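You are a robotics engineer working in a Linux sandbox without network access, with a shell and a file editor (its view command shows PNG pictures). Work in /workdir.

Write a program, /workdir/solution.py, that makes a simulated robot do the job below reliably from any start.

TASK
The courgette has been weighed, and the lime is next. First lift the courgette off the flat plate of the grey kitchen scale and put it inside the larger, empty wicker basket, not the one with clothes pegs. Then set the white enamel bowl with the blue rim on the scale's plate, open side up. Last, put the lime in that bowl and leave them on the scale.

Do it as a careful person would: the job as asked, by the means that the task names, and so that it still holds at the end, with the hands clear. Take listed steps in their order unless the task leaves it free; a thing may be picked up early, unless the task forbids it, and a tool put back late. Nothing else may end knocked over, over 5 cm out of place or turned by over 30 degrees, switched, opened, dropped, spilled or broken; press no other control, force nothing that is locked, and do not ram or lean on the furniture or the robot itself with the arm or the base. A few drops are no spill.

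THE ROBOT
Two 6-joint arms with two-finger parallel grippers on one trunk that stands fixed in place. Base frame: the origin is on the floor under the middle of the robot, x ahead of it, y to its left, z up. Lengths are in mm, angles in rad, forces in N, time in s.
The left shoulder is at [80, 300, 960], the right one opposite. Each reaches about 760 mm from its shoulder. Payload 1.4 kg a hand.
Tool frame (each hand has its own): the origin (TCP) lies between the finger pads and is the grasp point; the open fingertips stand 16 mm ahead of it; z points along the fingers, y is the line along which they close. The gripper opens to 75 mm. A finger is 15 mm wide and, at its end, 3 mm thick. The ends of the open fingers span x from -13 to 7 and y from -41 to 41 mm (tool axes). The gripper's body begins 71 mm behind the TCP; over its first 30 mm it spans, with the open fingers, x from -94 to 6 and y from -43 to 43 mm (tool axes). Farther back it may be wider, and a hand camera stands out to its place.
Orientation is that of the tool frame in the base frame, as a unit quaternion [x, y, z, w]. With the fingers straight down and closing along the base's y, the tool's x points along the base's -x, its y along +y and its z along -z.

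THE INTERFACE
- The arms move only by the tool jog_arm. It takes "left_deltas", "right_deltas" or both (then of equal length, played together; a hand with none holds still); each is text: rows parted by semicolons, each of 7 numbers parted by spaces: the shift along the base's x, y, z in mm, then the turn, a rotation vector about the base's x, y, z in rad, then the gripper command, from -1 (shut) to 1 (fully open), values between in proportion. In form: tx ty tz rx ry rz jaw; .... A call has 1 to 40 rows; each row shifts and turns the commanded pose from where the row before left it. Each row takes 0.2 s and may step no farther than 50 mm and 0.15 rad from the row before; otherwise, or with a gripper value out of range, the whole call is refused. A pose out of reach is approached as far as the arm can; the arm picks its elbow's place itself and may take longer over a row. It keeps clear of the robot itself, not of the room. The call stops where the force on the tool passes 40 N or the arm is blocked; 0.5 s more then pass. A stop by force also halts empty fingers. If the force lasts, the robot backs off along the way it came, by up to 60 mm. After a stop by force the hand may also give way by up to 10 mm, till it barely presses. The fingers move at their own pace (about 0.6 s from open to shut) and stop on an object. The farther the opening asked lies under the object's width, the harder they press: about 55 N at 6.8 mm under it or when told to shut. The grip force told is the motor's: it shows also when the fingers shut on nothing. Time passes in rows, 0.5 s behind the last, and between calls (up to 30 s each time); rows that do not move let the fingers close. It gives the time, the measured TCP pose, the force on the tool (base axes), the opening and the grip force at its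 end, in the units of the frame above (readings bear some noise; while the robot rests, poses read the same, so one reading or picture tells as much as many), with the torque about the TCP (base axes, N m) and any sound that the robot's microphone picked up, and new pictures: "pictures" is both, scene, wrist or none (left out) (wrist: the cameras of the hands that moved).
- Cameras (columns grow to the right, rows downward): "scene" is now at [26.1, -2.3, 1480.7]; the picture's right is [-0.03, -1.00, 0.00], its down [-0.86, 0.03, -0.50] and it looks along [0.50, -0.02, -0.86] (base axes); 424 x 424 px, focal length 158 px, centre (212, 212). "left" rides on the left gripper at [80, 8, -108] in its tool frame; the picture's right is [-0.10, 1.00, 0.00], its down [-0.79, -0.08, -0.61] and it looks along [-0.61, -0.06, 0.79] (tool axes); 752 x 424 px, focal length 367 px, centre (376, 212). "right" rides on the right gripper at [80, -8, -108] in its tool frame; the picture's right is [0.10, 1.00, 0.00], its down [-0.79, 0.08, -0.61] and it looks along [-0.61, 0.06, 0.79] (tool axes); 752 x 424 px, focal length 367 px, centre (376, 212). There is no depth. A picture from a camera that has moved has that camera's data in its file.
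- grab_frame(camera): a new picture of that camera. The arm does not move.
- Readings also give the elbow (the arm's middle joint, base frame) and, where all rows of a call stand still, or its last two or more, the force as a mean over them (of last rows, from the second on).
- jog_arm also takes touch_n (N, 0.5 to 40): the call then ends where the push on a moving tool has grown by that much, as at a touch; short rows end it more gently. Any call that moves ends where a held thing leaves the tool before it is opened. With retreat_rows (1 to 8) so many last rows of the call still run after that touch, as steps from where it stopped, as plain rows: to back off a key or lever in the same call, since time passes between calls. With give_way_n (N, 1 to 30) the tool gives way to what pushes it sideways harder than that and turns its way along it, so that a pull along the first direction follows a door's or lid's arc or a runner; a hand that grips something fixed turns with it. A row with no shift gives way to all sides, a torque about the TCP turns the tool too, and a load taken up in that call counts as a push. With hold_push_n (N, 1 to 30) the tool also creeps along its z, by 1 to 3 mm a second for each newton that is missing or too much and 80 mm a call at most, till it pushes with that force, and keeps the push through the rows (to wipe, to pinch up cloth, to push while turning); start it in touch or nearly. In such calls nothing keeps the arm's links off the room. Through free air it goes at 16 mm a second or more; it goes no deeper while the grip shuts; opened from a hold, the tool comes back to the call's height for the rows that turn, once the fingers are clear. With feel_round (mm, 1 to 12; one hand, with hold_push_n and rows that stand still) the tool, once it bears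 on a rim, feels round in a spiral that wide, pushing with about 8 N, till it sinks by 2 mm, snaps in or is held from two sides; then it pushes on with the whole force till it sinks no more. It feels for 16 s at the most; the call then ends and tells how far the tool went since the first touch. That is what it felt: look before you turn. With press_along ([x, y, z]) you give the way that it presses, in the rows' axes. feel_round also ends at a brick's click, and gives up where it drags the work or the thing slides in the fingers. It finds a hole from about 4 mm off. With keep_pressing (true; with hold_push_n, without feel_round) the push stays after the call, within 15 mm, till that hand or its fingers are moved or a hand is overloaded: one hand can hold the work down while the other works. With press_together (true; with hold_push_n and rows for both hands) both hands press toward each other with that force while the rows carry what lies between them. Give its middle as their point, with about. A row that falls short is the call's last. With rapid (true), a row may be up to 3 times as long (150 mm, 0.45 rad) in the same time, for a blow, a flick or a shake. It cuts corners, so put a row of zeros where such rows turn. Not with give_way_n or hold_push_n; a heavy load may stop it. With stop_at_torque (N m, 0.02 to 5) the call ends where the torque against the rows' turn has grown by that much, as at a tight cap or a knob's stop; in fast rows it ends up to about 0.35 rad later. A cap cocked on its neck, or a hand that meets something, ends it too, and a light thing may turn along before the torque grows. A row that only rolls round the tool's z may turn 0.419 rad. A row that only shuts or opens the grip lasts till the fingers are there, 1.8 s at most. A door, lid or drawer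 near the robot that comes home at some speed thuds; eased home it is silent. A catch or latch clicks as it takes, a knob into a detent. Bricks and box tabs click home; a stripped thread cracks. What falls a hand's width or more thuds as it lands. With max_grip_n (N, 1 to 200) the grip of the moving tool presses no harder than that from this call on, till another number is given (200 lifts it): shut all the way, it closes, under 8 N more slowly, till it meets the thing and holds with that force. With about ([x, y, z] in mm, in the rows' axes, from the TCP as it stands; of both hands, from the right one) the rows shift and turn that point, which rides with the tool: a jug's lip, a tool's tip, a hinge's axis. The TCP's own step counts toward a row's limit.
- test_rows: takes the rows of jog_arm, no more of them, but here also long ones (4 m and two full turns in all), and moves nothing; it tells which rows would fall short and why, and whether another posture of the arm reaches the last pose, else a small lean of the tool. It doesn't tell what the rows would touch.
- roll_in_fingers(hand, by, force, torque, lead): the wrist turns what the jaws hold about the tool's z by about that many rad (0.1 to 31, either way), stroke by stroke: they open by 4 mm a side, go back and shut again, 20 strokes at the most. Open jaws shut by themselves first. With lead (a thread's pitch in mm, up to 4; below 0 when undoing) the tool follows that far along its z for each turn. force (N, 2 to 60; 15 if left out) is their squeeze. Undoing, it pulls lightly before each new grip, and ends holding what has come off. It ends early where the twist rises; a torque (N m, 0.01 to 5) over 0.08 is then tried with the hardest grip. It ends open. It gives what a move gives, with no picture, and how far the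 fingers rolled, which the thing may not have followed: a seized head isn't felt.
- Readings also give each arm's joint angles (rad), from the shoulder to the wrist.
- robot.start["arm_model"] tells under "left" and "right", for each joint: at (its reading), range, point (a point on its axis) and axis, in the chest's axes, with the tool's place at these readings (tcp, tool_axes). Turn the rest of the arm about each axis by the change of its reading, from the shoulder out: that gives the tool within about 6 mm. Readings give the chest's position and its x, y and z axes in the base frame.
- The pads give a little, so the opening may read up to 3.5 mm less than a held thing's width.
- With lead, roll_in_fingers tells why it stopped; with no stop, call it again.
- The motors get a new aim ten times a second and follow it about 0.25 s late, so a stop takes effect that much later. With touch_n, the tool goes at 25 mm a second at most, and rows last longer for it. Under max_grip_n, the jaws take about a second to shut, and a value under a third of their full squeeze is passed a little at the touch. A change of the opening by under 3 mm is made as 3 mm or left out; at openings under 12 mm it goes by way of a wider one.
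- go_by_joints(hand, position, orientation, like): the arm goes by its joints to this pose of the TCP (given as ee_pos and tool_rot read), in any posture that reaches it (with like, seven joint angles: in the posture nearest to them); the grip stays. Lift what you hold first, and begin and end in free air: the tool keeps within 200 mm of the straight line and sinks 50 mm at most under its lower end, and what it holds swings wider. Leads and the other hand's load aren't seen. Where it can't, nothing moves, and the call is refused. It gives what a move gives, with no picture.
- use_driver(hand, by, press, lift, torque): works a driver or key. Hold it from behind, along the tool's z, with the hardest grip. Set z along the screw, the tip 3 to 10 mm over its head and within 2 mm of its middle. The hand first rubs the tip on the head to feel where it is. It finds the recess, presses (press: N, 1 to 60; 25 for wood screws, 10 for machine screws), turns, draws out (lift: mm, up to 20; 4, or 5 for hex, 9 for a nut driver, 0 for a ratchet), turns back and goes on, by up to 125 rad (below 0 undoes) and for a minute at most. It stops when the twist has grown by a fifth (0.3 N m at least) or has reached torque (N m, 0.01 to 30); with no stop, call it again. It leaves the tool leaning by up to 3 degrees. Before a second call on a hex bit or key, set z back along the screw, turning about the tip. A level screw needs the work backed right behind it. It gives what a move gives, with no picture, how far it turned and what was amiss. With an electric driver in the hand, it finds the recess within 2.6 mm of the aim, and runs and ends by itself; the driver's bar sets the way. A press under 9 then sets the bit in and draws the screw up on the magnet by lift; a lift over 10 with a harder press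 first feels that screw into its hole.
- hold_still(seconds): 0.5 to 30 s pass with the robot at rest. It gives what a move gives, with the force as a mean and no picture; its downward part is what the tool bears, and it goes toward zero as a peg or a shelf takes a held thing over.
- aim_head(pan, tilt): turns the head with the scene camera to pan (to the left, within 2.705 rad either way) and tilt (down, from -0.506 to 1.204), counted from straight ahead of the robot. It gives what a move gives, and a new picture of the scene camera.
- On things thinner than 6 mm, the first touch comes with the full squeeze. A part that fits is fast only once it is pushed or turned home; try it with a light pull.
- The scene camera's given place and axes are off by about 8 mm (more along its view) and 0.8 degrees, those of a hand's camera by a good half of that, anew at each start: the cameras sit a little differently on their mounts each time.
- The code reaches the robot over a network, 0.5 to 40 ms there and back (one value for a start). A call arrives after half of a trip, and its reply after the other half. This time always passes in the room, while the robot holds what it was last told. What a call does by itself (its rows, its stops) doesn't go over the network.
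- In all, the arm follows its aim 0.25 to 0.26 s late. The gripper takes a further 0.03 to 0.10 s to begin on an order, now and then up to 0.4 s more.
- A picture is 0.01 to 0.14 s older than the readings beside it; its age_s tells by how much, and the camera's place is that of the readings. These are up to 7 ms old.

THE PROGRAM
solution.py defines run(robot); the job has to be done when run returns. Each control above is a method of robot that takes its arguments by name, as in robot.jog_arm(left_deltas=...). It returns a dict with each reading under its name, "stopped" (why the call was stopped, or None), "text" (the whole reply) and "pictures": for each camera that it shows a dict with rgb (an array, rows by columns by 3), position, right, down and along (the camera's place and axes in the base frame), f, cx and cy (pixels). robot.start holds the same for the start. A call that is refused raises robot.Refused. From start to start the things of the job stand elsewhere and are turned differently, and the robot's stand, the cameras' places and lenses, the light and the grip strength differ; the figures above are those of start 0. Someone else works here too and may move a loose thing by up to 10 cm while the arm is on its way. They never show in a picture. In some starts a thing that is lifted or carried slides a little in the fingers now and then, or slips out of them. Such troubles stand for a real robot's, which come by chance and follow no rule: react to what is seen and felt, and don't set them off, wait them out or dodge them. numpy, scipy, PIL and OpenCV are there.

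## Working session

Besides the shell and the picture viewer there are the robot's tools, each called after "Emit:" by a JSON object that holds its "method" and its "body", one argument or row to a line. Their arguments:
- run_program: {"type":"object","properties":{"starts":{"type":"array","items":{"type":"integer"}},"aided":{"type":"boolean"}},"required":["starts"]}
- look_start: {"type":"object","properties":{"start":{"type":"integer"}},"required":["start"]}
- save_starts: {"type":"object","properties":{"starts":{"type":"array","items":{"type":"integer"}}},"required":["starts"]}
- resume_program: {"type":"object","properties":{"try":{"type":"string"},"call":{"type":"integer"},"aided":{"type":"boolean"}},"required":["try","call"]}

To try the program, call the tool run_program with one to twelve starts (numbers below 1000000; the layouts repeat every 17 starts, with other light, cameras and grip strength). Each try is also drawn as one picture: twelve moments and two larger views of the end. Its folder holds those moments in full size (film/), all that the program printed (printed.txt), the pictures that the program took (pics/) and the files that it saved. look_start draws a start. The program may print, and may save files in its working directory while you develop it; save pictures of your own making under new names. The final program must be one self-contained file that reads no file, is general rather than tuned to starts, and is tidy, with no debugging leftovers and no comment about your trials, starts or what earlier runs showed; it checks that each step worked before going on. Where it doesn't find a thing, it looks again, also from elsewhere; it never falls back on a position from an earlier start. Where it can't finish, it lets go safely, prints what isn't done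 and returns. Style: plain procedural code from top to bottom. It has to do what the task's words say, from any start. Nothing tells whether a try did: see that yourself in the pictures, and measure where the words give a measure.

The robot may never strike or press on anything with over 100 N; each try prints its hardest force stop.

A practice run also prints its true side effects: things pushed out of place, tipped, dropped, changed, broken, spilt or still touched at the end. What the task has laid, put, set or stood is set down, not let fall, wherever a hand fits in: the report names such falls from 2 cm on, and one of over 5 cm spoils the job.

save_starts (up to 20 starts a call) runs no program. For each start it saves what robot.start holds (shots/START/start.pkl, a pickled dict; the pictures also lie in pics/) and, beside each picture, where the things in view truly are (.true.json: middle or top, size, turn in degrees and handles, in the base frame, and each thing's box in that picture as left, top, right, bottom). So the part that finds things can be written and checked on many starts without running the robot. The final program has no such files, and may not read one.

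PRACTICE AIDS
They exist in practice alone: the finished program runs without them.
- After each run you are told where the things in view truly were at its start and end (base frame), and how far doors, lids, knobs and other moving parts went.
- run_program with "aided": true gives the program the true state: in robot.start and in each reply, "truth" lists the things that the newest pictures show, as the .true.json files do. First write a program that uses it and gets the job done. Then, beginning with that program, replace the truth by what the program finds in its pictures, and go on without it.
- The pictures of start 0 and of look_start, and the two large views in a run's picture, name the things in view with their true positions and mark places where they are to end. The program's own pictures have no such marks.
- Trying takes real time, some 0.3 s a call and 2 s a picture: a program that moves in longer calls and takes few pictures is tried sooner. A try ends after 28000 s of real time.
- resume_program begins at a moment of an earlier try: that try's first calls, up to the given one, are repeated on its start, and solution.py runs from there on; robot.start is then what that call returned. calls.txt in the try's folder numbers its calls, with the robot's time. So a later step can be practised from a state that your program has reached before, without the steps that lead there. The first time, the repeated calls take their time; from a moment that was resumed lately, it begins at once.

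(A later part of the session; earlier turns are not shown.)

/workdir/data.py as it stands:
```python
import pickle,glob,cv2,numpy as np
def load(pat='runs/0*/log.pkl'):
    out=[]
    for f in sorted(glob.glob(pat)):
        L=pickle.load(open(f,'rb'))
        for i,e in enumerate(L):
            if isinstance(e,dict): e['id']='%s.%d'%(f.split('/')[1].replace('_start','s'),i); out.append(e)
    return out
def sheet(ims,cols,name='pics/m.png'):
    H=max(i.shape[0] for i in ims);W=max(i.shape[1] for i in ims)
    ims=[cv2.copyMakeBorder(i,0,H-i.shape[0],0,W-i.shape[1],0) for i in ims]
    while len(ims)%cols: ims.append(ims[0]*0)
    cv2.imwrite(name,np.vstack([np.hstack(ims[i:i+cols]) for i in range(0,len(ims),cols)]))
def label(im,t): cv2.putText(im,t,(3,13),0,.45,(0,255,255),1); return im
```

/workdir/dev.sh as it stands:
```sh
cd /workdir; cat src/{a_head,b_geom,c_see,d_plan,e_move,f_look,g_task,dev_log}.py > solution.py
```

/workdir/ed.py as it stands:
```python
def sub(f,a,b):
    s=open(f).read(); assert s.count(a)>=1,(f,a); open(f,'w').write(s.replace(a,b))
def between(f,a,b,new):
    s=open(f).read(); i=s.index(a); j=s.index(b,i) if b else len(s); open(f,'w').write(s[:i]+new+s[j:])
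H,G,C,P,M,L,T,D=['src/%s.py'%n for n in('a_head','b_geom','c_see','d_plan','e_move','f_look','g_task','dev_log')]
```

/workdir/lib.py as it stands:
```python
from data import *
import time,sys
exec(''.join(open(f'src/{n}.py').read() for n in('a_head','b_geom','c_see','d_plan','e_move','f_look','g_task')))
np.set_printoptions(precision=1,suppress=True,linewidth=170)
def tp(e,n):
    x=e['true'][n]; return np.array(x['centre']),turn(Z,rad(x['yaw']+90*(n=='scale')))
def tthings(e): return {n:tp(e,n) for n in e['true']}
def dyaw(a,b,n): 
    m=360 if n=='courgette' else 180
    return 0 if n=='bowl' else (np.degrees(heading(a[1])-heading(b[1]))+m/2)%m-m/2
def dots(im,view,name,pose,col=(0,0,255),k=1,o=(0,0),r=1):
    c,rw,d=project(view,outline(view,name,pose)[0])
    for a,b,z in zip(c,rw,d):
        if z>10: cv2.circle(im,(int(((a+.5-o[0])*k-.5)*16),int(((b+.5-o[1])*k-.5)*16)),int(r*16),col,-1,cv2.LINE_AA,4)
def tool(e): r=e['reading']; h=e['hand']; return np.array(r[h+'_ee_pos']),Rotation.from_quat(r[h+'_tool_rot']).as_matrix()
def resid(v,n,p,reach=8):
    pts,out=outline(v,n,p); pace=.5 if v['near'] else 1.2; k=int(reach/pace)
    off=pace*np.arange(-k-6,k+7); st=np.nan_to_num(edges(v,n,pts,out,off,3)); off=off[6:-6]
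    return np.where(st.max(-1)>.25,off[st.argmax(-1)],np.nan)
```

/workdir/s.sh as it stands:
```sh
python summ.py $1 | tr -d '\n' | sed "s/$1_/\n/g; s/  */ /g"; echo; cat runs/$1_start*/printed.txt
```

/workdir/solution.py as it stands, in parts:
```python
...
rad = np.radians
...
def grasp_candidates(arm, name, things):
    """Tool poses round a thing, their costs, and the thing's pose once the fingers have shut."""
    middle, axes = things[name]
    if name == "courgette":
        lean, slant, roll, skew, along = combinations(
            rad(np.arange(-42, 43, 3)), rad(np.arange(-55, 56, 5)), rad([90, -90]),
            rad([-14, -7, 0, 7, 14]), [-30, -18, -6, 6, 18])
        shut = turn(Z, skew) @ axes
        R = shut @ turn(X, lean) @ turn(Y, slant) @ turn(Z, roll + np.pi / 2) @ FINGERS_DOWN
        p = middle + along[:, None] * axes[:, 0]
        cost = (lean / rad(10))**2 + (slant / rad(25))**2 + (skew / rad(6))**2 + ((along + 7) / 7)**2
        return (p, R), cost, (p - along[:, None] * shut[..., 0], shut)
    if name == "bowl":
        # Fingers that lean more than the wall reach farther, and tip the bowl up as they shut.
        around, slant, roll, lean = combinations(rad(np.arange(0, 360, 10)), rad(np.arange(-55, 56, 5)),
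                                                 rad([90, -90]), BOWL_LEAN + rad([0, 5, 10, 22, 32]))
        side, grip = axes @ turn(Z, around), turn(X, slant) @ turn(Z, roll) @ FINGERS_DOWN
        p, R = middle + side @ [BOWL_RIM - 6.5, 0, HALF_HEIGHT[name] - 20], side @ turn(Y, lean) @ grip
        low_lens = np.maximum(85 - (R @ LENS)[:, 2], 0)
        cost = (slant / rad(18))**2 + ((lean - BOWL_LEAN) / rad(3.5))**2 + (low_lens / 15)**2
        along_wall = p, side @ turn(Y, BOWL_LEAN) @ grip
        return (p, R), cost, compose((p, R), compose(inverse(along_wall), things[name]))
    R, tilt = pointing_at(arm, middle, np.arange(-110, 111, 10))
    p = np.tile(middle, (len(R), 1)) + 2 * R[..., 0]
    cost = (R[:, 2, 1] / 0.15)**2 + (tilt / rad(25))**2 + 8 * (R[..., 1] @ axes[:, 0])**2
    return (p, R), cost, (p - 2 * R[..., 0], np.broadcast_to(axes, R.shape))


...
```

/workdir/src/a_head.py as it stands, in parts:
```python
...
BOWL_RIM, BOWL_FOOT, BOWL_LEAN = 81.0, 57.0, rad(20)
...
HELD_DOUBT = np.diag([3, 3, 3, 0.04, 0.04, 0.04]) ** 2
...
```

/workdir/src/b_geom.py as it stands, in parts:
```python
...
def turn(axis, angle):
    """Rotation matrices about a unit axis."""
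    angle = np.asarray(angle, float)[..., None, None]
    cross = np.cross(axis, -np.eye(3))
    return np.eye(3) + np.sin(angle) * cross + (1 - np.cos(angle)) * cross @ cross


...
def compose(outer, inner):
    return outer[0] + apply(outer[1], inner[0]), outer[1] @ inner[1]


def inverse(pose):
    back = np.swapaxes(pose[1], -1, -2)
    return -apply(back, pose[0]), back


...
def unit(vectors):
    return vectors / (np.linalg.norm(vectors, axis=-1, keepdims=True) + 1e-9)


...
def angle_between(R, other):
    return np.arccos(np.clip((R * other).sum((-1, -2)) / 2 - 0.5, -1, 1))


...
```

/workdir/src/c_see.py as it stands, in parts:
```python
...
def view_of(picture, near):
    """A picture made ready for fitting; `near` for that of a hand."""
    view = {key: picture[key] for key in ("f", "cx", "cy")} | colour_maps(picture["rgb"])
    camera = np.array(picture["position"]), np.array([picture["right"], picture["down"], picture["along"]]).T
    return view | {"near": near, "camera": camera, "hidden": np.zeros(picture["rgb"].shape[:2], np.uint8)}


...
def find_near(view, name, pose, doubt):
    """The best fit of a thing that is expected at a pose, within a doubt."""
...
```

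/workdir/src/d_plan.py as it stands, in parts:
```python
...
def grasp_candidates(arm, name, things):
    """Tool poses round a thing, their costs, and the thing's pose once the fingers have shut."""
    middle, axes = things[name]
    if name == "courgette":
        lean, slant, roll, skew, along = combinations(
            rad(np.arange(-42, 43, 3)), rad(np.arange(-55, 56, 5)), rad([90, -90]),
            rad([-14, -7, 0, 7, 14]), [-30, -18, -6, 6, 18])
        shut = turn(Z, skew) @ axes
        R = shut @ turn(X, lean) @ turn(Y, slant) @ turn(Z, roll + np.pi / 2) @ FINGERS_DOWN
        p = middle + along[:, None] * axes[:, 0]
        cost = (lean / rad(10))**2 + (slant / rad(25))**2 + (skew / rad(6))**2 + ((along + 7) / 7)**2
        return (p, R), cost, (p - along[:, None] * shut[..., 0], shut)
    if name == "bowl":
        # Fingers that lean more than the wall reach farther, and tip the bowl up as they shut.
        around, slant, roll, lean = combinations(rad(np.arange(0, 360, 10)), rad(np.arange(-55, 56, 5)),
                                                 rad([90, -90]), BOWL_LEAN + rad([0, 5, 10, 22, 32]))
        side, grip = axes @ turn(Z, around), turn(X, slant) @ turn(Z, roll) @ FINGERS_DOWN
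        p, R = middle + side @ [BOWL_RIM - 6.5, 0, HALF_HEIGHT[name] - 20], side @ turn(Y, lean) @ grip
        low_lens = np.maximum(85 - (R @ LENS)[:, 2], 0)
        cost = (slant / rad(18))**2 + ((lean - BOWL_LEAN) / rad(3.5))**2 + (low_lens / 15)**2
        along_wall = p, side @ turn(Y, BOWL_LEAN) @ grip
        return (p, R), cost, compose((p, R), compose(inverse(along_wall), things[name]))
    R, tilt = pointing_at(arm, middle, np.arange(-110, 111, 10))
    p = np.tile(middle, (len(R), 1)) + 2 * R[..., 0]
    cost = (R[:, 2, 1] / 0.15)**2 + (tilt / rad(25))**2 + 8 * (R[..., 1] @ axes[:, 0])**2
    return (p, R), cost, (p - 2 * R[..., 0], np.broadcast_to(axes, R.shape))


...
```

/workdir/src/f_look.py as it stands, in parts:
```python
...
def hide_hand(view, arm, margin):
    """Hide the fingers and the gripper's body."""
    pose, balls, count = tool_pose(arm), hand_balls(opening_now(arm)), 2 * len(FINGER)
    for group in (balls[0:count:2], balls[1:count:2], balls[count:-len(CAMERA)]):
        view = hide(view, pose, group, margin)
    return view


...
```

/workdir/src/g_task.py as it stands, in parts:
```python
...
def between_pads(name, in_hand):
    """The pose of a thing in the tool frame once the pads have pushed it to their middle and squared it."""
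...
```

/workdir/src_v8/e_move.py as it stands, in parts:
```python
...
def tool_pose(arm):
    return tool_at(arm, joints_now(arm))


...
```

```bash
cd /workdir; bash s.sh 032; grep -A45 -m1 "=== move" runs/032_start5007/log.txt | grep -E "SURVEY|===|STOP|grip|<pick|CHOSE|follow|lowered|near hand bo" | cut -c1-160 | head -16
```

```text
start5007 L[-10 4 0]0.43 bo: unseen unseen op6.8 low10 e[-23 -12 -8] z1000 t27 rel bo: op2.8 low5 e[-8 -9 3] z981 t3 rel li: op52.2 low-1 e[-18 -14 0] z971 t16 rel
=== move bowl
  CHOSE 56.6 left 
    near hand bo[-4 3 1] y-3 t32 agr 0.25 mer 0.25
  follow [596 156 1012] tilt 33 lean -26 slant  22
    near hand bo[-2 1 2] y-3 t32 agr 0.22 mer 0.21
  follow [596 156 1012] tilt 33 lean -26 slant  22
210.9 l slide<pick 6 [596 157 1005] lag [-4 -1 1] op 54.8 0 bo[609 84 984] y138 t32 
213.4 l set_fingers<pick 3 [594 160 995] lag [-5 2 -8] op 6.8 37 bo[631 95 983] y159 t22 
215.1 l lift<pick 6 [587 162 1020] lag [-7 4 -25] op 6.8 37 bo[623 98 1008] y159 t21 
    grip bo[-23 -10 2] y-3 t29 dip-29 in hand [45 -58 21] was [45 -58 21] turned 0 mer -0.05 0.07 bo[623 98 1009] y159 t21
    grip bo[-20 -10 -5] y0 t2 dip1 in hand [45 -58 21] was [45 -58 21] turned 0 mer -0.05 0.07 bo[569 -106 1009] y160 t24
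  lowered 10 held err bo[-23 -12 -8] bo[581 -113 1000] y166 t27 sc[540 -120 934] y-90 t0
SURVEY ba[-4 -2 0] bo[2 -2 0] sc[-7 0 0] co[-10 5 0] li[-4 2 0]
```

```bash
cd /workdir; rm -rf src_v9; cp -r src src_v9; bash dev.sh; sed -i 's/rad(\[0, 5, 10, 22, 32\])/rad([32])/' solution.py; grep -c "rad(\[32\])" solution.py
```

```text
1
```

Emit:
{"method": "run_program", "body": {
  "starts": [5000,5004],
  "aided": true
}}

```text
start 5000: the program ran to its end; ended at 261 s after 130 calls; force stops 0; side effects: none; picture: runs/033_start5000/film.png
truly, at the start (base frame, mm): courgette middle [650.0, 43.0, 966.0], turned -90.0 degrees; mending basket middle [635.0, -298.0, 965.0], turned 30.0 degrees; enamel bowl middle [676.0, 450.0, 961.0], turned 3.0 degrees; kitchen scale pan top [658.0, 43.0, 943.0], turned -90.0 degrees; lime middle [546.0, 179.0, 948.0], turned -113.0 degrees; kitchen scale middle [640.0, 43.0, 934.0], turned -90.0 degrees; rechargeable cell middle [611.0, 641.0, 932.0], turned -96.0 degrees; card laundry ticket middle [810.0, 360.0, 925.0], turned -90.0 degrees; rechargeable cell middle [661.0, 641.0, 932.0], turned -89.0 degrees; cells drawer middle [817.0, 345.0, 772.0], slid to 0.0 (shut 0.0, open 460.0)
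truly, at the end (base frame, mm): courgette middle [660.0, -303.0, 954.0], turned -118.0 degrees; mending basket middle [643.0, -293.0, 965.0], turned 31.0 degrees; enamel bowl middle [662.0, 33.0, 979.0], turned -26.0 degrees; lime middle [695.0, 38.0, 970.0], turned 2.0 degrees
truly, parts that move: cells drawer slides from 0 (shut) to 460 (open) mm: 0 at the start, 0 to 0 on the way, 0 at the end; peg leg cl turns from 0 (shut) to 17 (open) degrees: -0 at the start, -0 to -0 on the way, -0 at the end; pegs drawer slides from 0 (shut) to 460 (open) mm: 0.2 at the start, 0.2 to 0.2 on the way, 0.2 at the end; peg leg ck turns from 0 (shut) to 17 (open) degrees: -0 at the start, -0 to -0 on the way, -0 at the end; kitchen scale tare button slides from 0 (shut) to 2 (open) mm: -0 at the start, -0 to -0 on the way, -0 at the end; pods drawer slides from 0 (shut) to 460 (open) mm: 0 at the start, 0 to 0 on the way, 0 at the end; moisture meter switch turns from 0 (shut) to 36 (open) degrees: -0 at the start, -0 to -0 on the way, -0 at the end; tealights drawer slides from 0 (shut) to 460 (open) mm: 0 at the start, 0 to 0 on the way, 0 at the end

start 5004: the program ran to its end; ended at 201 s after 117 calls; force stops 0; side effects: none; picture: runs/033_start5004/film.png
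truly, at the start (base frame, mm): courgette middle [600.0, -124.0, 966.0], turned -90.0 degrees; mending basket middle [590.0, -459.0, 965.0], turned -135.0 degrees; enamel bowl middle [565.0, 230.0, 961.0], turned 130.0 degrees; kitchen scale pan top [608.0, -124.0, 943.0], turned -90.0 degrees; lime middle [501.0, 13.0, 948.0], turned 177.0 degrees; kitchen scale middle [590.0, -124.0, 934.0], turned -90.0 degrees; card laundry ticket middle [760.0, 310.0, 925.0], turned -90.0 degrees; cells drawer middle [767.0, 295.0, 772.0], slid to 0.0 (shut 0.0, open 460.0); pegs drawer middle [767.0, -360.0, 772.0], slid to 0.2 (shut 0.0, open 460.0); laundry pod middle [784.0, -170.0, 933.0], turned -76.0 degrees; card laundry ticket middle [820.0, 310.0, 925.0], turned -95.0 degrees
truly, at the end (base frame, mm): courgette middle [596.0, -457.0, 957.0], turned -96.0 degrees; mending basket middle [590.0, -459.0, 965.0], turned -135.0 degrees; enamel bowl middle [629.0, -138.0, 979.0], turned 106.0 degrees; lime middle [632.0, -143.0, 970.0], turned -176.0 degrees; rechargeable cell middle [561.0, 591.0, 932.0], turned -96.0 degrees
truly, parts that move: cells drawer slides from 0 (shut) to 460 (open) mm: 0 at the start, 0 to 0 on the way, 0 at the end; pegs drawer slides from 0 (shut) to 460 (open) mm: 0.2 at the start, 0.2 to 0.2 on the way, 0.2 at the end; peg leg cn turns from 0 (shut) to 17 (open) degrees: -0 at the start, -0 to -0 on the way, -0 at the end; peg leg ck turns from 0 (shut) to 17 (open) degrees: -0 at the start, -0 to -0 on the way, -0 at the end; peg leg co turns from 0 (shut) to 17 (open) degrees: -0 at the start, -0 to -0 on the way, -0 at the end; peg leg cl turns from 0 (shut) to 17 (open) degrees: -0 at the start, -0 to -0 on the way, -0 at the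 end; kitchen scale tare button slides from 0 (shut) to 2 (open) mm: -0 at the start, -0 to -0 on the way, -0 at the end; moisture meter switch turns from 0 (shut) to 36 (open) degrees: -0 at the start, -0 to -0 on the way, -0 at the end
```

```bash
cd /workdir; bash dev.sh; bash s.sh 033; for s in 5000 5004; do grep -A45 -m1 "=== move bowl" runs/033_start$s/log.txt | grep -E "STOP|grip|<pick|CHOSE|lowered" | cut -c1-150 | head -8; done
```

```text
start5000 co: op40.0 slid3/30 low34 e[-10 -14 5] z989 t35 low32 e[-10 -16 6] z986 t30 low35 e[-13 -19 7] z987 t32 rel L[-7 -8 0]0.67 bo: moved-bo op6.3 slid18/20 low5 e[-11 5 1] z984 t6 rel li: op44.2 low-2 e[0 -14 2] z982 t64 rel
start5004 co: op41.0 low10 e[-7 1 3] z972 t12 rel L[-9 0 -3]0.58 bo: op5.3 low-2 e[-25 11 -24] z1000 t27 rel li: op44.5 low-12 e[-8 -4 -4] z970 t22 rel
  CHOSE 89.6 left 
172.1 l slide<pick 6 [611 506 976] lag [-3 -1 2] op 55.0 0 bo[695 498 961] y4 t0 
  CHOSE 86.5 right 
115.4 r slide<pick 6 [487 195 977] lag [-1 -1 3] op 54.7 0 bo[565 230 961] y130 t0 
118.8 r set_fingers<pick 3 [487 196 975] lag [-1 0 1] op 5.3 31 bo[576 212 982] y110 t28 
120.5 r lift<pick 6 [482 190 977] lag [-5 -5 -39] op 5.3 30 bo[571 207 981] y110 t26 
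    grip bo[-22 8 -19] y0 t1 dip-1 in hand [-6 33 65] was [-6 33 65] turned 0 mer -0.20 -0.08 bo[571 207 981] y110 t26
```

```bash
cd /workdir; cat > e1.py <<'E'
from ed import *
sub(T,'''    if name == "bowl":
        return in_hand
''','''    if name == "bowl":
        wall = axes @ (np.cos(BOWL_LEAN) * unit(inverse(in_hand)[0] * [1, 1, 0]) - np.sin(BOWL_LEAN) * Z)
        return compose((0 * Z, turn(X, -np.arctan(wall[2] / wall[1]))), in_hand)
''')
E
python e1.py; cat > t_one.py <<'E'
from lib import *
rows=[]
for e in load('runs/0[23]*/log.pkl'):
    if e.get('who')=='pick' and e['arm']['held'][0]=='bowl':
        a=dict(e['arm'],reading=e['reading']); h=a['held'][1]; s=between_pads('bowl',h); tool=tool_pose(a)
        v=view_of(e['pic'],True); v['camera']=e['fits'][0]['camera']; v=hide_hand(v,a,3)
        m=[find_near(v,'bowl',compose(tool,x),HELD_DOUBT)['merit'] for x in (h,s)]
        tl=[np.degrees(np.arccos(min(1,compose(tool,x)[1][2,2]))) for x in (h,s)]
        rows.append((np.degrees(angle_between(h[1],s[1])),e['id'],*m,*tl,e['true']['bowl']['tilt'] if 'bowl' in e['true'] else -1))
rows.sort(reverse=True)
for r in rows[:12]: print('%4.1f %-13s merit %.2f -> %.2f  tilt %2.0f -> %2.0f true %2.0f'%r)
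A=np.array([(r[0],r[2],r[3]) for r in rows[12:]]); print(len(A),np.round(100*np.median(A,0)),np.round(100*A.mean(0)),np.round(100*(A[:,2]-A[:,1]).min()))
E
python t_one.py
```

```text
32.1 033s5004.23   merit -0.20 -> 0.19  tilt  1 -> 31 true 26
29.9 033s5000.30   merit -0.19 -> 0.40  tilt  0 -> 29 true 24
 6.3 028s5017.23   merit 0.56 -> 0.58  tilt  1 ->  6 true -1
 6.1 020s2008.20   merit 0.57 -> 0.57  tilt  0 ->  6 true  4
 6.1 032s5007.10   merit -0.05 -> -0.04  tilt 29 -> 25 true 21
 5.6 026s3011.20   merit 0.52 -> 0.53  tilt  1 ->  5 true  5
 5.1 029s5034.25   merit 0.54 -> 0.54  tilt  2 ->  6 true -1
 5.0 027s3011.21   merit 0.49 -> 0.52  tilt  1 ->  4 true  5
 4.9 025s3011.33   merit 0.48 -> 0.53  tilt  1 ->  4 true  5
 4.8 027s3011.29   merit 0.55 -> 0.55  tilt  1 ->  4 true  2
 4.7 023s3011.26   merit 0.55 -> 0.56  tilt  0 ->  4 true -1
 2.2 024s41236.19  merit 0.52 -> 0.23  tilt  3 ->  4 true -1
61 [63. 51. 51.] [74. 48. 48.] -2.0
```

```bash
cd /workdir; awk 'length>116' src/[a-g]_*.py; rm -rf src_v9; cp -r src src_v9; bash dev.sh
```

```text
(no output)
```

Emit:
{"method": "run_program", "body": {
  "starts": [5005,6001,6002,6003,6004,6005,6006,6007,6008,6009,6010,6011]
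}}

```text
start 5005: the program ran to its end; ended at 222 s after 119 calls; force stops 0; side effects: none; picture: runs/034_start5005/film.png
truly, at the start (base frame, mm): courgette middle [550.0, -123.0, 966.0], turned -90.0 degrees; mending basket middle [546.0, -450.0, 965.0], turned -62.0 degrees; enamel bowl middle [567.0, 308.0, 961.0], turned -79.0 degrees; kitchen scale pan top [558.0, -123.0, 943.0], turned -90.0 degrees; lime middle [499.0, 135.0, 948.0], turned 146.0 degrees; kitchen scale middle [540.0, -123.0, 934.0], turned -90.0 degrees; rechargeable cell middle [561.0, 591.0, 932.0], turned -89.0 degrees; cells drawer middle [717.0, 295.0, 772.0], slid to 0.0 (shut 0.0, open 460.0); pegs drawer middle [717.0, -360.0, 772.0], slid to 0.2 (shut 0.0, open 460.0); laundry pod middle [734.0, -170.0, 933.0], turned -76.0 degrees
truly, at the end (base frame, mm): courgette middle [575.0, -364.0, 954.0], turned -93.0 degrees; mending basket middle [564.0, -363.0, 965.0], turned -65.0 degrees; enamel bowl middle [569.0, -123.0, 979.0], turned -74.0 degrees; kitchen scale pan top [558.0, -123.0, 943.0], turned -90.0 degrees; lime middle [563.0, -118.0, 970.0], turned 107.0 degrees; rechargeable cell middle [511.0, 591.0, 932.0], turned -96.0 degrees; leak alarm middle [533.0, 750.0, 938.0], turned -90.0 degrees; rechargeable cell middle [561.0, 591.0, 932.0], turned -89.0 degrees
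truly, parts that move: cells drawer slides from 0 (shut) to 460 (open) mm: 0 at the start, 0 to 0 on the way, 0 at the end; pegs drawer slides from 0 (shut) to 460 (open) mm: 0.2 at the start, 0.2 to 0.2 on the way, 0.2 at the end; kitchen scale tare button slides from 0 (shut) to 2 (open) mm: -0 at the start, -0 to -0 on the way, -0 at the end; peg leg ck turns from 0 (shut) to 17 (open) degrees: -0 at the start, -0 to -0 on the way, -0 at the end; peg leg cl turns from 0 (shut) to 17 (open) degrees: -0 at the start, -0 to -0 on the way, -0 at the end; moisture meter switch turns from 0 (shut) to 36 (open) degrees: -0 at the start, -0 to -0 on the way, -0 at the end; pods drawer slides from 0 (shut) to 460 (open) mm: 0 at the start, 0 to 0 on the way, 0 at the end; peg leg cn turns from 0 (shut) to 17 (open) degrees: -0 at the start, -0 to -0 on the way, -0 at the end

start 6001: the program ran to its end; ended at 190 s after 112 calls; force stops 0; side effects: none; picture: runs/034_start6001/film.png
truly, at the start (base frame, mm): courgette middle [550.0, -59.0, 966.0], turned -90.0 degrees; mending basket middle [551.0, -457.0, 965.0], turned -32.0 degrees; enamel bowl middle [531.0, 295.0, 961.0], turned -26.0 degrees; kitchen scale pan top [558.0, -59.0, 943.0], turned -90.0 degrees; lime middle [510.0, 100.0, 948.0], turned 39.0 degrees; kitchen scale middle [540.0, -59.0, 934.0], turned -90.0 degrees; rechargeable cell middle [511.0, 641.0, 932.0], turned -96.0 degrees; card laundry ticket middle [710.0, 360.0, 925.0], turned -90.0 degrees; pegs drawer middle [717.0, -310.0, 772.0], slid to 0.2 (shut 0.0, open 460.0); rechargeable cell middle [561.0, 641.0, 932.0], turned -89.0 degrees; cells drawer middle [717.0, 345.0, 772.0], slid to 0.0 (shut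 0.0, open 460.0)
truly, at the end (base frame, mm): courgette middle [553.0, -463.0, 954.0], turned -55.0 degrees; mending basket middle [551.0, -457.0, 965.0], turned -32.0 degrees; enamel bowl middle [568.0, -61.0, 979.0], turned 1.0 degrees; kitchen scale pan top [558.0, -59.0, 943.0], turned -90.0 degrees; lime middle [576.0, -56.0, 970.0], turned 43.0 degrees; rechargeable cell middle [511.0, 641.0, 932.0], turned -96.0 degrees; rechargeable cell middle [561.0, 641.0, 932.0], turned -89.0 degrees
truly, parts that move: pegs drawer slides from 0 (shut) to 460 (open) mm: 0.2 at the start, 0.2 to 0.2 on the way, 0.2 at the end; cells drawer slides from 0 (shut) to 460 (open) mm: 0 at the start, 0 to 0 on the way, 0 at the end; peg leg cn turns from 0 (shut) to 17 (open) degrees: -0 at the start, -0 to -0 on the way, -0 at the end; peg leg ck turns from 0 (shut) to 17 (open) degrees: -0 at the start, -0 to -0 on the way, -0 at the end; peg leg co turns from 0 (shut) to 17 (open) degrees: -0 at the start, -0 to -0 on the way, -0 at the end; peg leg cl turns from 0 (shut) to 17 (open) degrees: -0 at the start, -0 to -0 on the way, -0 at the end; kitchen scale tare button slides from 0 (shut) to 2 (open) mm: -0 at the start, -0 to -0 on the way, -0 at the end; moisture meter switch turns from 0 (shut) to 36 (open) degrees: -0 at the start, -0 to -0 on the way, -0 at the end

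start 6002: the program ran to its end; ended at 235 s after 130 calls; force stops 0; side effects: none; picture: runs/034_start6002/film.png
truly, at the start (base frame, mm): courgette middle [600.0, -89.0, 966.0], turned -90.0 degrees; mending basket middle [592.0, -397.0, 965.0], turned -103.0 degrees; enamel bowl middle [553.0, 324.0, 961.0], turned 16.0 degrees; kitchen scale pan top [608.0, -89.0, 943.0], turned -90.0 degrees; lime middle [501.0, 55.0, 948.0], turned 5.0 degrees; kitchen scale middle [590.0, -89.0, 934.0], turned -90.0 degrees; rechargeable cell middle [561.0, 591.0, 932.0], turned -96.0 degrees; pegs drawer middle [767.0, -360.0, 772.0], slid to 0.2 (shut 0.0, open 460.0); laundry pod middle [784.0, -170.0, 933.0], turned -76.0 degrees; rechargeable cell middle [611.0, 591.0, 932.0], turned -89.0 degrees
truly, at the end (base frame, mm): courgette middle [592.0, -404.0, 954.0], turned -130.0 degrees; mending basket middle [592.0, -397.0, 965.0], turned -103.0 degrees; enamel bowl middle [608.0, -88.0, 979.0], turned -28.0 degrees; kitchen scale pan top [608.0, -89.0, 943.0], turned -90.0 degrees; lime middle [624.0, -73.0, 970.0], turned 3.0 degrees; rechargeable cell middle [561.0, 591.0, 932.0], turned -96.0 degrees
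truly, parts that move: pegs drawer slides from 0 (shut) to 460 (open) mm: 0.2 at the start, 0.2 to 0.2 on the way, 0.2 at the end; kitchen scale tare button slides from 0 (shut) to 2 (open) mm: -0 at the start, -0 to -0 on the way, -0 at the end; peg leg cn turns from 0 (shut) to 17 (open) degrees: -0 at the start, -0 to -0 on the way, -0 at the end; peg leg ck turns from 0 (shut) to 17 (open) degrees: -0 at the start, -0 to -0 on the way, -0 at the end; peg leg cl turns from 0 (shut) to 17 (open) degrees: -0 at the start, -0 to -0 on the way, -0 at the end; peg leg co turns from 0 (shut) to 17 (open) degrees: -0 at the start, -0 to -0 on the way, -0 at the end; moisture meter switch turns from 0 (shut) to 36 (open) degrees: -0 at the start, -0 to -0 on the way, -0 at the end; cells drawer slides from 0 (shut) to 460 (open) mm: 0 at the start, 0 to 0 on the way, 0 at the end

start 6003: the program ran to its end; ended at 207 s after 108 calls; force stops 0; side effects: none; picture: runs/034_start6003/film.png
truly, at the start (base frame, mm): courgette middle [650.0, 43.0, 966.0], turned -90.0 degrees; mending basket middle [635.0, -298.0, 965.0], turned 30.0 degrees; enamel bowl middle [676.0, 450.0, 961.0], turned 3.0 degrees; kitchen scale pan top [658.0, 43.0, 943.0], turned -90.0 degrees; lime middle [546.0, 179.0, 948.0], turned -113.0 degrees; kitchen scale middle [640.0, 43.0, 934.0], turned -90.0 degrees; card laundry ticket middle [810.0, 360.0, 925.0], turned -90.0 degrees; rechargeable cell middle [661.0, 641.0, 932.0], turned -89.0 degrees; cells drawer middle [817.0, 345.0, 772.0], slid to 0.0 (shut 0.0, open 460.0)
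truly, at the end (base frame, mm): courgette middle [641.0, -307.0, 954.0], turned -128.0 degrees; mending basket middle [635.0, -298.0, 965.0], turned 30.0 degrees; enamel bowl middle [654.0, 46.0, 979.0], turned -27.0 degrees; kitchen scale pan top [658.0, 43.0, 943.0], turned -90.0 degrees; lime middle [669.0, 29.0, 970.0], turned 163.0 degrees
truly, parts that move: cells drawer slides from 0 (shut) to 460 (open) mm: 0 at the start, 0 to 0 on the way, 0 at the end; peg leg cl turns from 0 (shut) to 17 (open) degrees: -0 at the start, -0 to -0 on the way, -0 at the end; peg leg co turns from 0 (shut) to 17 (open) degrees: -0 at the start, -0 to -0 on the way, -0 at the end; pegs drawer slides from 0 (shut) to 460 (open) mm: 0.2 at the start, 0.2 to 0.2 on the way, 0.2 at the end; peg leg ck turns from 0 (shut) to 17 (open) degrees: -0 at the start, -0 to -0 on the way, -0 at the end; peg leg cn turns from 0 (shut) to 17 (open) degrees: -0 at the start, -0 to -0 on the way, -0 at the end; kitchen scale tare button slides from 0 (shut) to 2 (open) mm: -0 at the start, -0 to -0 on the way, -0 at the end; pods drawer slides from 0 (shut) to 460 (open) mm: 0 at the start, 0 to 0 on the way, 0 at the end

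start 6004: the program ran to its end; ended at 196 s after 108 calls; force stops 0; side effects: none; picture: runs/034_start6004/film.png
truly, at the start (base frame, mm): courgette middle [550.0, -95.0, 966.0], turned -90.0 degrees; mending basket middle [545.0, -411.0, 965.0], turned 160.0 degrees; enamel bowl middle [494.0, 330.0, 961.0], turned 106.0 degrees; kitchen scale pan top [558.0, -95.0, 943.0], turned -90.0 degrees; lime middle [608.0, 78.0, 948.0], turned 118.0 degrees; kitchen scale middle [540.0, -95.0, 934.0], turned -90.0 degrees; rechargeable cell middle [561.0, 591.0, 932.0], turned -89.0 degrees; card laundry ticket middle [710.0, 310.0, 925.0], turned -90.0 degrees; cells drawer middle [717.0, 295.0, 772.0], slid to 0.0 (shut 0.0, open 460.0); pegs drawer middle [717.0, -360.0, 772.0], slid to 0.2 (shut 0.0, open 460.0); laundry pod middle [734.0, -170.0, 933.0], turned -76.0 degrees
truly, at the end (base frame, mm): courgette middle [548.0, -410.0, 954.0], turned -171.0 degrees; mending basket middle [545.0, -411.0, 965.0], turned 160.0 degrees; enamel bowl middle [555.0, -86.0, 979.0], turned 117.0 degrees; kitchen scale pan top [558.0, -95.0, 943.0], turned -90.0 degrees; lime middle [557.0, -103.0, 970.0], turned 118.0 degrees; rechargeable cell middle [511.0, 591.0, 932.0], turned -96.0 degrees; leak alarm middle [533.0, 750.0, 938.0], turned -90.0 degrees; rechargeable cell middle [561.0, 591.0, 932.0], turned -89.0 degrees
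truly, parts that move: cells drawer slides from 0 (shut) to 460 (open) mm: 0 at the start, 0 to 0 on the way, 0 at the end; pegs drawer slides from 0 (shut) to 460 (open) mm: 0.2 at the start, 0.2 to 0.2 on the way, 0.2 at the end; peg leg cn turns from 0 (shut) to 17 (open) degrees: -0 at the start, -0 to -0 on the way, -0 at the end; peg leg ck turns from 0 (shut) to 17 (open) degrees: -0 at the start, -0 to -0 on the way, -0 at the end; peg leg cl turns from 0 (shut) to 17 (open) degrees: -0 at the start, -0 to -0 on the way, -0 at the end; peg leg co turns from 0 (shut) to 17 (open) degrees: -0 at the start, -0 to -0 on the way, -0 at the end; kitchen scale tare button slides from 0 (shut) to 2 (open) mm: -0 at the start, -0 to -0 on the way, -0 at the end; moisture meter switch turns from 0 (shut) to 36 (open) degrees: -0 at the start, -0 to -0 on the way, -0 at the end

start 6005: the program ran to its end; ended at 201 s after 109 calls; force stops 0; side effects: none; picture: runs/034_start6005/film.png
truly, at the start (base frame, mm): courgette middle [600.0, -34.0, 966.0], turned -90.0 degrees; mending basket middle [558.0, -346.0, 965.0], turned 79.0 degrees; enamel bowl middle [614.0, 368.0, 961.0], turned 152.0 degrees; kitchen scale pan top [608.0, -34.0, 943.0], turned -90.0 degrees; lime middle [612.0, 117.0, 948.0], turned 160.0 degrees; card laundry ticket middle [760.0, 260.0, 925.0], turned -90.0 degrees; kitchen scale middle [590.0, -34.0, 934.0], turned -90.0 degrees; cells drawer middle [767.0, 245.0, 772.0], slid to 0.0 (shut 0.0, open 460.0); card laundry ticket middle [820.0, 260.0, 925.0], turned -95.0 degrees; leak alarm middle [583.0, 700.0, 938.0], turned -90.0 degrees
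truly, at the end (base frame, mm): courgette middle [562.0, -354.0, 954.0], turned -125.0 degrees; mending basket middle [558.0, -346.0, 965.0], turned 79.0 degrees; enamel bowl middle [613.0, -29.0, 979.0], turned 148.0 degrees; kitchen scale pan top [608.0, -34.0, 943.0], turned -90.0 degrees; lime middle [622.0, -35.0, 970.0], turned 174.0 degrees; rechargeable cell middle [561.0, 541.0, 932.0], turned -96.0 degrees
truly, parts that move: cells drawer slides from 0 (shut) to 460 (open) mm: 0 at the start, 0 to 0 on the way, 0 at the end; peg leg cn turns from 0 (shut) to 17 (open) degrees: -0 at the start, -0 to -0 on the way, -0 at the end; peg leg ck turns from 0 (shut) to 17 (open) degrees: -0 at the start, -0 to -0 on the way, -0 at the end; peg leg cl turns from 0 (shut) to 17 (open) degrees: -0 at the start, -0 to -0 on the way, -0 at the end; kitchen scale tare button slides from 0 (shut) to 2 (open) mm: -0 at the start, -0 to -0 on the way, -0 at the end; pegs drawer slides from 0 (shut) to 460 (open) mm: 0.2 at the start, 0.2 to 0.2 on the way, 0.2 at the end; pods drawer slides from 0 (shut) to 460 (open) mm: 0 at the start, 0 to 0 on the way, 0 at the end; moisture meter switch turns from 0 (shut) to 36 (open) degrees: -0 at the start, -0 to -0 on the way, -0 at the end

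start 6006: the program ran to its end; ended at 192 s after 109 calls; force stops 0; side effects: none; picture: runs/034_start6006/film.png
truly, at the start (base frame, mm): courgette middle [585.0, 0.0, 966.0], turned -90.0 degrees; mending basket middle [549.0, -360.0, 965.0], turned 12.0 degrees; enamel bowl middle [500.0, 366.0, 961.0], turned -11.0 degrees; kitchen scale pan top [593.0, 0.0, 943.0], turned -90.0 degrees; lime middle [550.0, 176.0, 948.0], turned 0.0 degrees; kitchen scale middle [575.0, 0.0, 934.0], turned -90.0 degrees; card laundry ticket middle [710.0, 360.0, 925.0], turned -90.0 degrees; pegs drawer middle [717.0, -310.0, 772.0], slid to 0.2 (shut 0.0, open 460.0); cells drawer middle [717.0, 345.0, 772.0], slid to 0.0 (shut 0.0, open 460.0); rechargeable cell middle [561.0, 641.0, 932.0], turned -89.0 degrees
truly, at the end (base frame, mm): courgette middle [555.0, -360.0, 960.0], turned -133.0 degrees; mending basket middle [553.0, -355.0, 965.0], turned 12.0 degrees; enamel bowl middle [609.0, -4.0, 979.0], turned -2.0 degrees; lime middle [635.0, -15.0, 970.0], turned -4.0 degrees; rechargeable cell middle [511.0, 641.0, 932.0], turned -96.0 degrees; rechargeable cell middle [561.0, 641.0, 932.0], turned -89.0 degrees
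truly, parts that move: pegs drawer slides from 0 (shut) to 460 (open) mm: 0.2 at the start, 0.2 to 0.2 on the way, 0.2 at the end; cells drawer slides from 0 (shut) to 460 (open) mm: 0 at the start, 0 to 0 on the way, 0 at the end; peg leg ck turns from 0 (shut) to 17 (open) degrees: -0 at the start, -0 to -0 on the way, -0 at the end; peg leg cn turns from 0 (shut) to 17 (open) degrees: -0 at the start, -0 to -0 on the way, -0 at the end; peg leg cl turns from 0 (shut) to 17 (open) degrees: -0 at the start, -0 to -0 on the way, -0 at the end; peg leg co turns from 0 (shut) to 17 (open) degrees: -0 at the start, -0 to -0 on the way, -0 at the end; kitchen scale tare button slides from 0 (shut) to 2 (open) mm: -0 at the start, -0 to -0 on the way, -0 at the end; moisture meter switch turns from 0 (shut) to 36 (open) degrees: -0 at the start, -0 to -0 on the way, -0 at the end

start 6007: the program ran to its end; ended at 180 s after 104 calls; force stops 0; side effects: none; picture: runs/034_start6007/film.png
truly, at the start (base frame, mm): courgette middle [600.0, -124.0, 966.0], turned -90.0 degrees; mending basket middle [590.0, -459.0, 965.0], turned -135.0 degrees; enamel bowl middle [565.0, 230.0, 961.0], turned 130.0 degrees; kitchen scale pan top [608.0, -124.0, 943.0], turned -90.0 degrees; lime middle [501.0, 13.0, 948.0], turned 177.0 degrees; kitchen scale middle [590.0, -124.0, 934.0], turned -90.0 degrees; card laundry ticket middle [760.0, 310.0, 925.0], turned -90.0 degrees; rechargeable cell middle [611.0, 591.0, 932.0], turned -89.0 degrees; cells drawer middle [767.0, 295.0, 772.0], slid to 0.0 (shut 0.0, open 460.0); pegs drawer middle [767.0, -360.0, 772.0], slid to 0.2 (shut 0.0, open 460.0); laundry pod middle [784.0, -170.0, 933.0],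 turned -76.0 degrees; card laundry ticket middle [820.0, 310.0, 925.0], turned -95.0 degrees; peg leg ck middle [836.0, -367.0, 936.0], turned to -0.0 degrees (shut 0.0, open 17.0)
truly, at the end (base frame, mm): courgette middle [589.0, -459.0, 954.0], turned -105.0 degrees; mending basket middle [590.0, -459.0, 965.0], turned -135.0 degrees; enamel bowl middle [606.0, -131.0, 979.0], turned 118.0 degrees; kitchen scale pan top [608.0, -124.0, 943.0], turned -90.0 degrees; lime middle [609.0, -131.0, 970.0], turned -171.0 degrees; rechargeable cell middle [561.0, 591.0, 932.0], turned -96.0 degrees
truly, parts that move: cells drawer slides from 0 (shut) to 460 (open) mm: 0 at the start, 0 to 0 on the way, 0 at the end; pegs drawer slides from 0 (shut) to 460 (open) mm: 0.2 at the start, 0.2 to 0.2 on the way, 0.2 at the end; peg leg ck turns from 0 (shut) to 17 (open) degrees: -0 at the start, -0 to -0 on the way, -0 at the end; peg leg cn turns from 0 (shut) to 17 (open) degrees: -0 at the start, -0 to -0 on the way, -0 at the end; peg leg cl turns from 0 (shut) to 17 (open) degrees: -0 at the start, -0 to -0 on the way, -0 at the end; peg leg co turns from 0 (shut) to 17 (open) degrees: -0 at the start, -0 to -0 on the way, -0 at the end; kitchen scale tare button slides from 0 (shut) to 2 (open) mm: -0 at the start, -0 to -0 on the way, -0 at the end; moisture meter switch turns from 0 (shut) to 36 (open) degrees: -0 at the start, -0 to -0 on the way, -0 at the end

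start 6008: the program ran to its end; ended at 192 s after 111 calls; force stops 0; side effects: none; picture: runs/034_start6008/film.png
truly, at the start (base frame, mm): courgette middle [550.0, -123.0, 966.0], turned -90.0 degrees; mending basket middle [546.0, -450.0, 965.0], turned -62.0 degrees; enamel bowl middle [567.0, 308.0, 961.0], turned -79.0 degrees; kitchen scale pan top [558.0, -123.0, 943.0], turned -90.0 degrees; lime middle [499.0, 135.0, 948.0], turned 146.0 degrees; kitchen scale middle [540.0, -123.0, 934.0], turned -90.0 degrees; rechargeable cell middle [511.0, 591.0, 932.0], turned -96.0 degrees; rechargeable cell middle [561.0, 591.0, 932.0], turned -89.0 degrees; card laundry ticket middle [710.0, 310.0, 925.0], turned -90.0 degrees; cells drawer middle [717.0, 295.0, 772.0], slid to 0.0 (shut 0.0, open 460.0); pegs drawer middle [717.0, -360.0, 772.0], slid to 0.2 (shut 0.0, open 460.0); laundry pod middle [734.0, -170.0, 933.0], turned -76.0 degrees
truly, at the end (base frame, mm): courgette middle [556.0, -457.0, 954.0], turned -93.0 degrees; mending basket middle [546.0, -450.0, 965.0], turned -62.0 degrees; enamel bowl middle [564.0, -124.0, 979.0], turned -99.0 degrees; kitchen scale pan top [558.0, -123.0, 943.0], turned -90.0 degrees; lime middle [575.0, -116.0, 970.0], turned 121.0 degrees; rechargeable cell middle [511.0, 591.0, 932.0], turned -96.0 degrees; leak alarm middle [533.0, 750.0, 938.0], turned -90.0 degrees; rechargeable cell middle [561.0, 591.0, 932.0], turned -89.0 degrees
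truly, parts that move: cells drawer slides from 0 (shut) to 460 (open) mm: 0 at the start, 0 to 0 on the way, 0 at the end; pegs drawer slides from 0 (shut) to 460 (open) mm: 0.2 at the start, 0.2 to 0.2 on the way, 0.2 at the end; peg leg cn turns from 0 (shut) to 17 (open) degrees: -0 at the start, -0 to -0 on the way, -0 at the end; peg leg co turns from 0 (shut) to 17 (open) degrees: -0 at the start, -0 to -0 on the way, -0 at the end; peg leg ck turns from 0 (shut) to 17 (open) degrees: -0 at the start, -0 to -0 on the way, -0 at the end; peg leg cl turns from 0 (shut) to 17 (open) degrees: -0 at the start, -0 to -0 on the way, -0 at the end; kitchen scale tare button slides from 0 (shut) to 2 (open) mm: -0 at the start, -0 to -0 on the way, -0 at the end; moisture meter switch turns from 0 (shut) to 36 (open) degrees: -0 at the start, -0 to -0 on the way, -0 at the end

start 6009: the program ran to its end; ended at 242 s after 108 calls; force stops 0; side effects: none; picture: runs/034_start6009/film.png
truly, at the start (base frame, mm): courgette middle [550.0, 72.0, 966.0], turned -90.0 degrees; mending basket middle [525.0, -294.0, 965.0], turned -163.0 degrees; enamel bowl middle [496.0, 468.0, 961.0], turned -8.0 degrees; kitchen scale pan top [558.0, 72.0, 943.0], turned -90.0 degrees; lime middle [500.0, 247.0, 948.0], turned 17.0 degrees; kitchen scale middle [540.0, 72.0, 934.0], turned -90.0 degrees; rechargeable cell middle [511.0, 641.0, 932.0], turned -96.0 degrees; card laundry ticket middle [710.0, 360.0, 925.0], turned -90.0 degrees; cells drawer middle [717.0, 345.0, 772.0], slid to 0.0 (shut 0.0, open 460.0); rechargeable cell middle [561.0, 641.0, 932.0], turned -89.0 degrees; pegs drawer middle [717.0, -310.0, 772.0], slid to 0.2 (shut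 0.0, open 460.0)
truly, at the end (base frame, mm): courgette middle [550.0, 72.0, 966.0], turned -90.0 degrees; mending basket middle [525.0, -294.0, 965.0], turned -163.0 degrees; enamel bowl middle [496.0, 468.0, 961.0], turned -8.0 degrees; kitchen scale pan top [558.0, 72.0, 943.0], turned -90.0 degrees; lime middle [500.0, 247.0, 948.0], turned 17.0 degrees; rechargeable cell middle [511.0, 641.0, 932.0], turned -96.0 degrees; rechargeable cell middle [561.0, 641.0, 932.0], turned -89.0 degrees; leak alarm middle [533.0, 800.0, 938.0], turned -90.0 degrees
truly, parts that move: cells drawer slides from 0 (shut) to 460 (open) mm: 0 at the start, 0 to 0 on the way, 0 at the end; pegs drawer slides from 0 (shut) to 460 (open) mm: 0.2 at the start, 0.2 to 0.2 on the way, 0.2 at the end; peg leg ck turns from 0 (shut) to 17 (open) degrees: -0 at the start, -0 to -0 on the way, -0 at the end; peg leg cn turns from 0 (shut) to 17 (open) degrees: -0 at the start, -0 to -0 on the way, -0 at the end; kitchen scale tare button slides from 0 (shut) to 2 (open) mm: -0 at the start, -0 to -0 on the way, -0 at the end; moisture meter switch turns from 0 (shut) to 36 (open) degrees: -0 at the start, -0 to -0 on the way, -0 at the end
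Not done: the courgette is not in the basket.
Not done: the bowl is not on the scale.
Not done: the lime is not in the bowl.

start 6010: the program ran to its end; ended at 202 s after 110 calls; force stops 0; side effects: none; picture: runs/034_start6010/film.png
truly, at the start (base frame, mm): courgette middle [550.0, -120.0, 966.0], turned -90.0 degrees; mending basket middle [534.0, -430.0, 965.0], turned -21.0 degrees; enamel bowl middle [512.0, 291.0, 961.0], turned 173.0 degrees; kitchen scale pan top [558.0, -120.0, 943.0], turned -90.0 degrees; lime middle [555.0, 88.0, 948.0], turned 136.0 degrees; kitchen scale middle [540.0, -120.0, 934.0], turned -90.0 degrees; rechargeable cell middle [511.0, 591.0, 932.0], turned -96.0 degrees; rechargeable cell middle [561.0, 591.0, 932.0], turned -89.0 degrees; card laundry ticket middle [710.0, 310.0, 925.0], turned -90.0 degrees; cells drawer middle [717.0, 295.0, 772.0], slid to 0.0 (shut 0.0, open 460.0); pegs drawer middle [717.0, -360.0, 772.0], slid to 0.2 (shut 0.0, open 460.0); laundry pod middle [734.0, -170.0, 933.0], turned -76.0 degrees
truly, at the end (base frame, mm): courgette middle [537.0, -429.0, 954.0], turned -177.0 degrees; mending basket middle [535.0, -429.0, 965.0], turned -21.0 degrees; enamel bowl middle [562.0, -125.0, 979.0], turned 149.0 degrees; kitchen scale pan top [558.0, -120.0, 943.0], turned -90.0 degrees; lime middle [561.0, -129.0, 970.0], turned 146.0 degrees; rechargeable cell middle [511.0, 591.0, 932.0], turned -96.0 degrees; leak alarm middle [533.0, 750.0, 938.0], turned -90.0 degrees; rechargeable cell middle [561.0, 591.0, 932.0], turned -89.0 degrees
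truly, parts that move: cells drawer slides from 0 (shut) to 460 (open) mm: 0 at the start, 0 to 0 on the way, 0 at the end; pegs drawer slides from 0 (shut) to 460 (open) mm: 0.2 at the start, 0.2 to 0.2 on the way, 0.2 at the end; peg leg cn turns from 0 (shut) to 17 (open) degrees: -0 at the start, -0 to -0 on the way, -0 at the end; peg leg co turns from 0 (shut) to 17 (open) degrees: -0 at the start, -0 to -0 on the way, -0 at the end; kitchen scale tare button slides from 0 (shut) to 2 (open) mm: -0 at the start, -0 to -0 on the way, -0 at the end; moisture meter switch turns from 0 (shut) to 36 (open) degrees: -0 at the start, -0 to -0 on the way, -0 at the end; pods drawer slides from 0 (shut) to 460 (open) mm: 0 at the start, 0 to 0 on the way, 0 at the end; peg leg ck turns from 0 (shut) to 17 (open) degrees: -0 at the start, -0 to -0 on the way, -0 at the end

start 6011: the program ran to its end; ended at 247 s after 134 calls; force stops 0; side effects: none; picture: runs/034_start6011/film.png
truly, at the start (base frame, mm): courgette middle [600.0, 2.0, 966.0], turned -90.0 degrees; mending basket middle [612.0, -251.0, 965.0], turned -96.0 degrees; enamel bowl middle [588.0, 349.0, 961.0], turned -48.0 degrees; kitchen scale pan top [608.0, 2.0, 943.0], turned -90.0 degrees; lime middle [557.0, 171.0, 948.0], turned 82.0 degrees; kitchen scale middle [590.0, 2.0, 934.0], turned -90.0 degrees; card laundry ticket middle [760.0, 310.0, 925.0], turned -90.0 degrees; cells drawer middle [767.0, 295.0, 772.0], slid to 0.0 (shut 0.0, open 460.0); pegs drawer middle [767.0, -360.0, 772.0], slid to 0.2 (shut 0.0, open 460.0); laundry pod middle [784.0, -170.0, 933.0], turned -76.0 degrees; card laundry ticket middle [820.0, 310.0, 925.0], turned -95.0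 degrees
truly, at the end (base frame, mm): courgette middle [615.0, -250.0, 954.0], turned -68.0 degrees; mending basket middle [612.0, -251.0, 965.0], turned -96.0 degrees; enamel bowl middle [609.0, 6.0, 979.0], turned -54.0 degrees; kitchen scale pan top [608.0, 2.0, 943.0], turned -90.0 degrees; lime middle [629.0, -19.0, 970.0], turned 158.0 degrees; rechargeable cell middle [561.0, 591.0, 932.0], turned -96.0 degrees
truly, parts that move: cells drawer slides from 0 (shut) to 460 (open) mm: 0 at the start, 0 to 0 on the way, 0 at the end; pegs drawer slides from 0 (shut) to 460 (open) mm: 0.2 at the start, 0.2 to 0.2 on the way, 0.2 at the end; peg leg cn turns from 0 (shut) to 17 (open) degrees: -0 at the start, -0 to -0 on the way, -0 at the end; peg leg ck turns from 0 (shut) to 17 (open) degrees: -0 at the start, -0 to -0 on the way, -0 at the end; peg leg cl turns from 0 (shut) to 17 (open) degrees: -0 at the start, -0 to -0 on the way, -0 at the end; kitchen scale tare button slides from 0 (shut) to 2 (open) mm: -0 at the start, -0 to -0 on the way, -0 at the end; moisture meter switch turns from 0 (shut) to 36 (open) degrees: -0 at the start, -0 to -0 on the way, -0 at the end; pods drawer slides from 0 (shut) to 460 (open) mm: 0 at the start, 0 to 0 on the way, 0 at the end
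```

```bash
cd /workdir; bash s.sh 034
```

```text
start5005 co: GONE co: op41.2 low-5 rel L[568 -356 954]0.83 bo: op2.8 low3 rel li: op49.4 low-3 rel
start6001 co: op40.9 unseen low1 rel L[544 -459 954]0.69 bo: moved-bo op2.7 low3 rel li: op44.5 slid4/15 low-6 rel
start6002 co: op41.8 low6 rel L[592 -406 954]0.60 bo: op7.0 slid23/6 low5 rel bo: op6.0 low4 rel li: op43.8 low-7 rel
start6003 co: op40.6 low8 rel L[641 -303 954]0.58 bo: SURPRISE bo op6.9 low7 rel li: op45.6 low-7 rel
start6004 co: op40.0 unseen low5 rel L[555 -416 954]0.79 bo: op5.7 low1 rel li: op43.4 low-7 rel
start6005 co: op42.0 low10 rel L[566 -358 954]0.60 bo: op2.8 low3 rel li: op46.2 low-10 rel
start6006 co: op41.6 unseen low-4 rel L[565 -339 954]0.75 bo: op2.8 low8 rel li: op44.4 low-9 rel
start6007 co: op41.2 low2 rel L[588 -443 954]0.55 bo: op6.5 low-3 rel li: op44.1 low-5 rel
start6008 co: op41.0 low-7 rel L[559 -431 954]0.63 bo: op9.2 low5 rel li: op50.2 low-3 rel
start6009 co: unseen co: unseen co: unseen co: unseen co: unseen co: unseen co: unseen
start6010 co: op41.2 unseen low2 rel L[547 -439 954]0.77 bo: op8.1 low-2 rel li: op49.3 low-5 rel
start6011 co: op41.0 STOP(travel the held thing left t) rel co: op41.8 low2 rel L[599 -258 954]0.61 bo: op6.8 low4 rel li: op44.6 slid9/17 low-10 rel
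Not done: the courgette is not in the basket.
Not done: the bowl is not on the scale.
Not done: the lime is not in the bowl.
```

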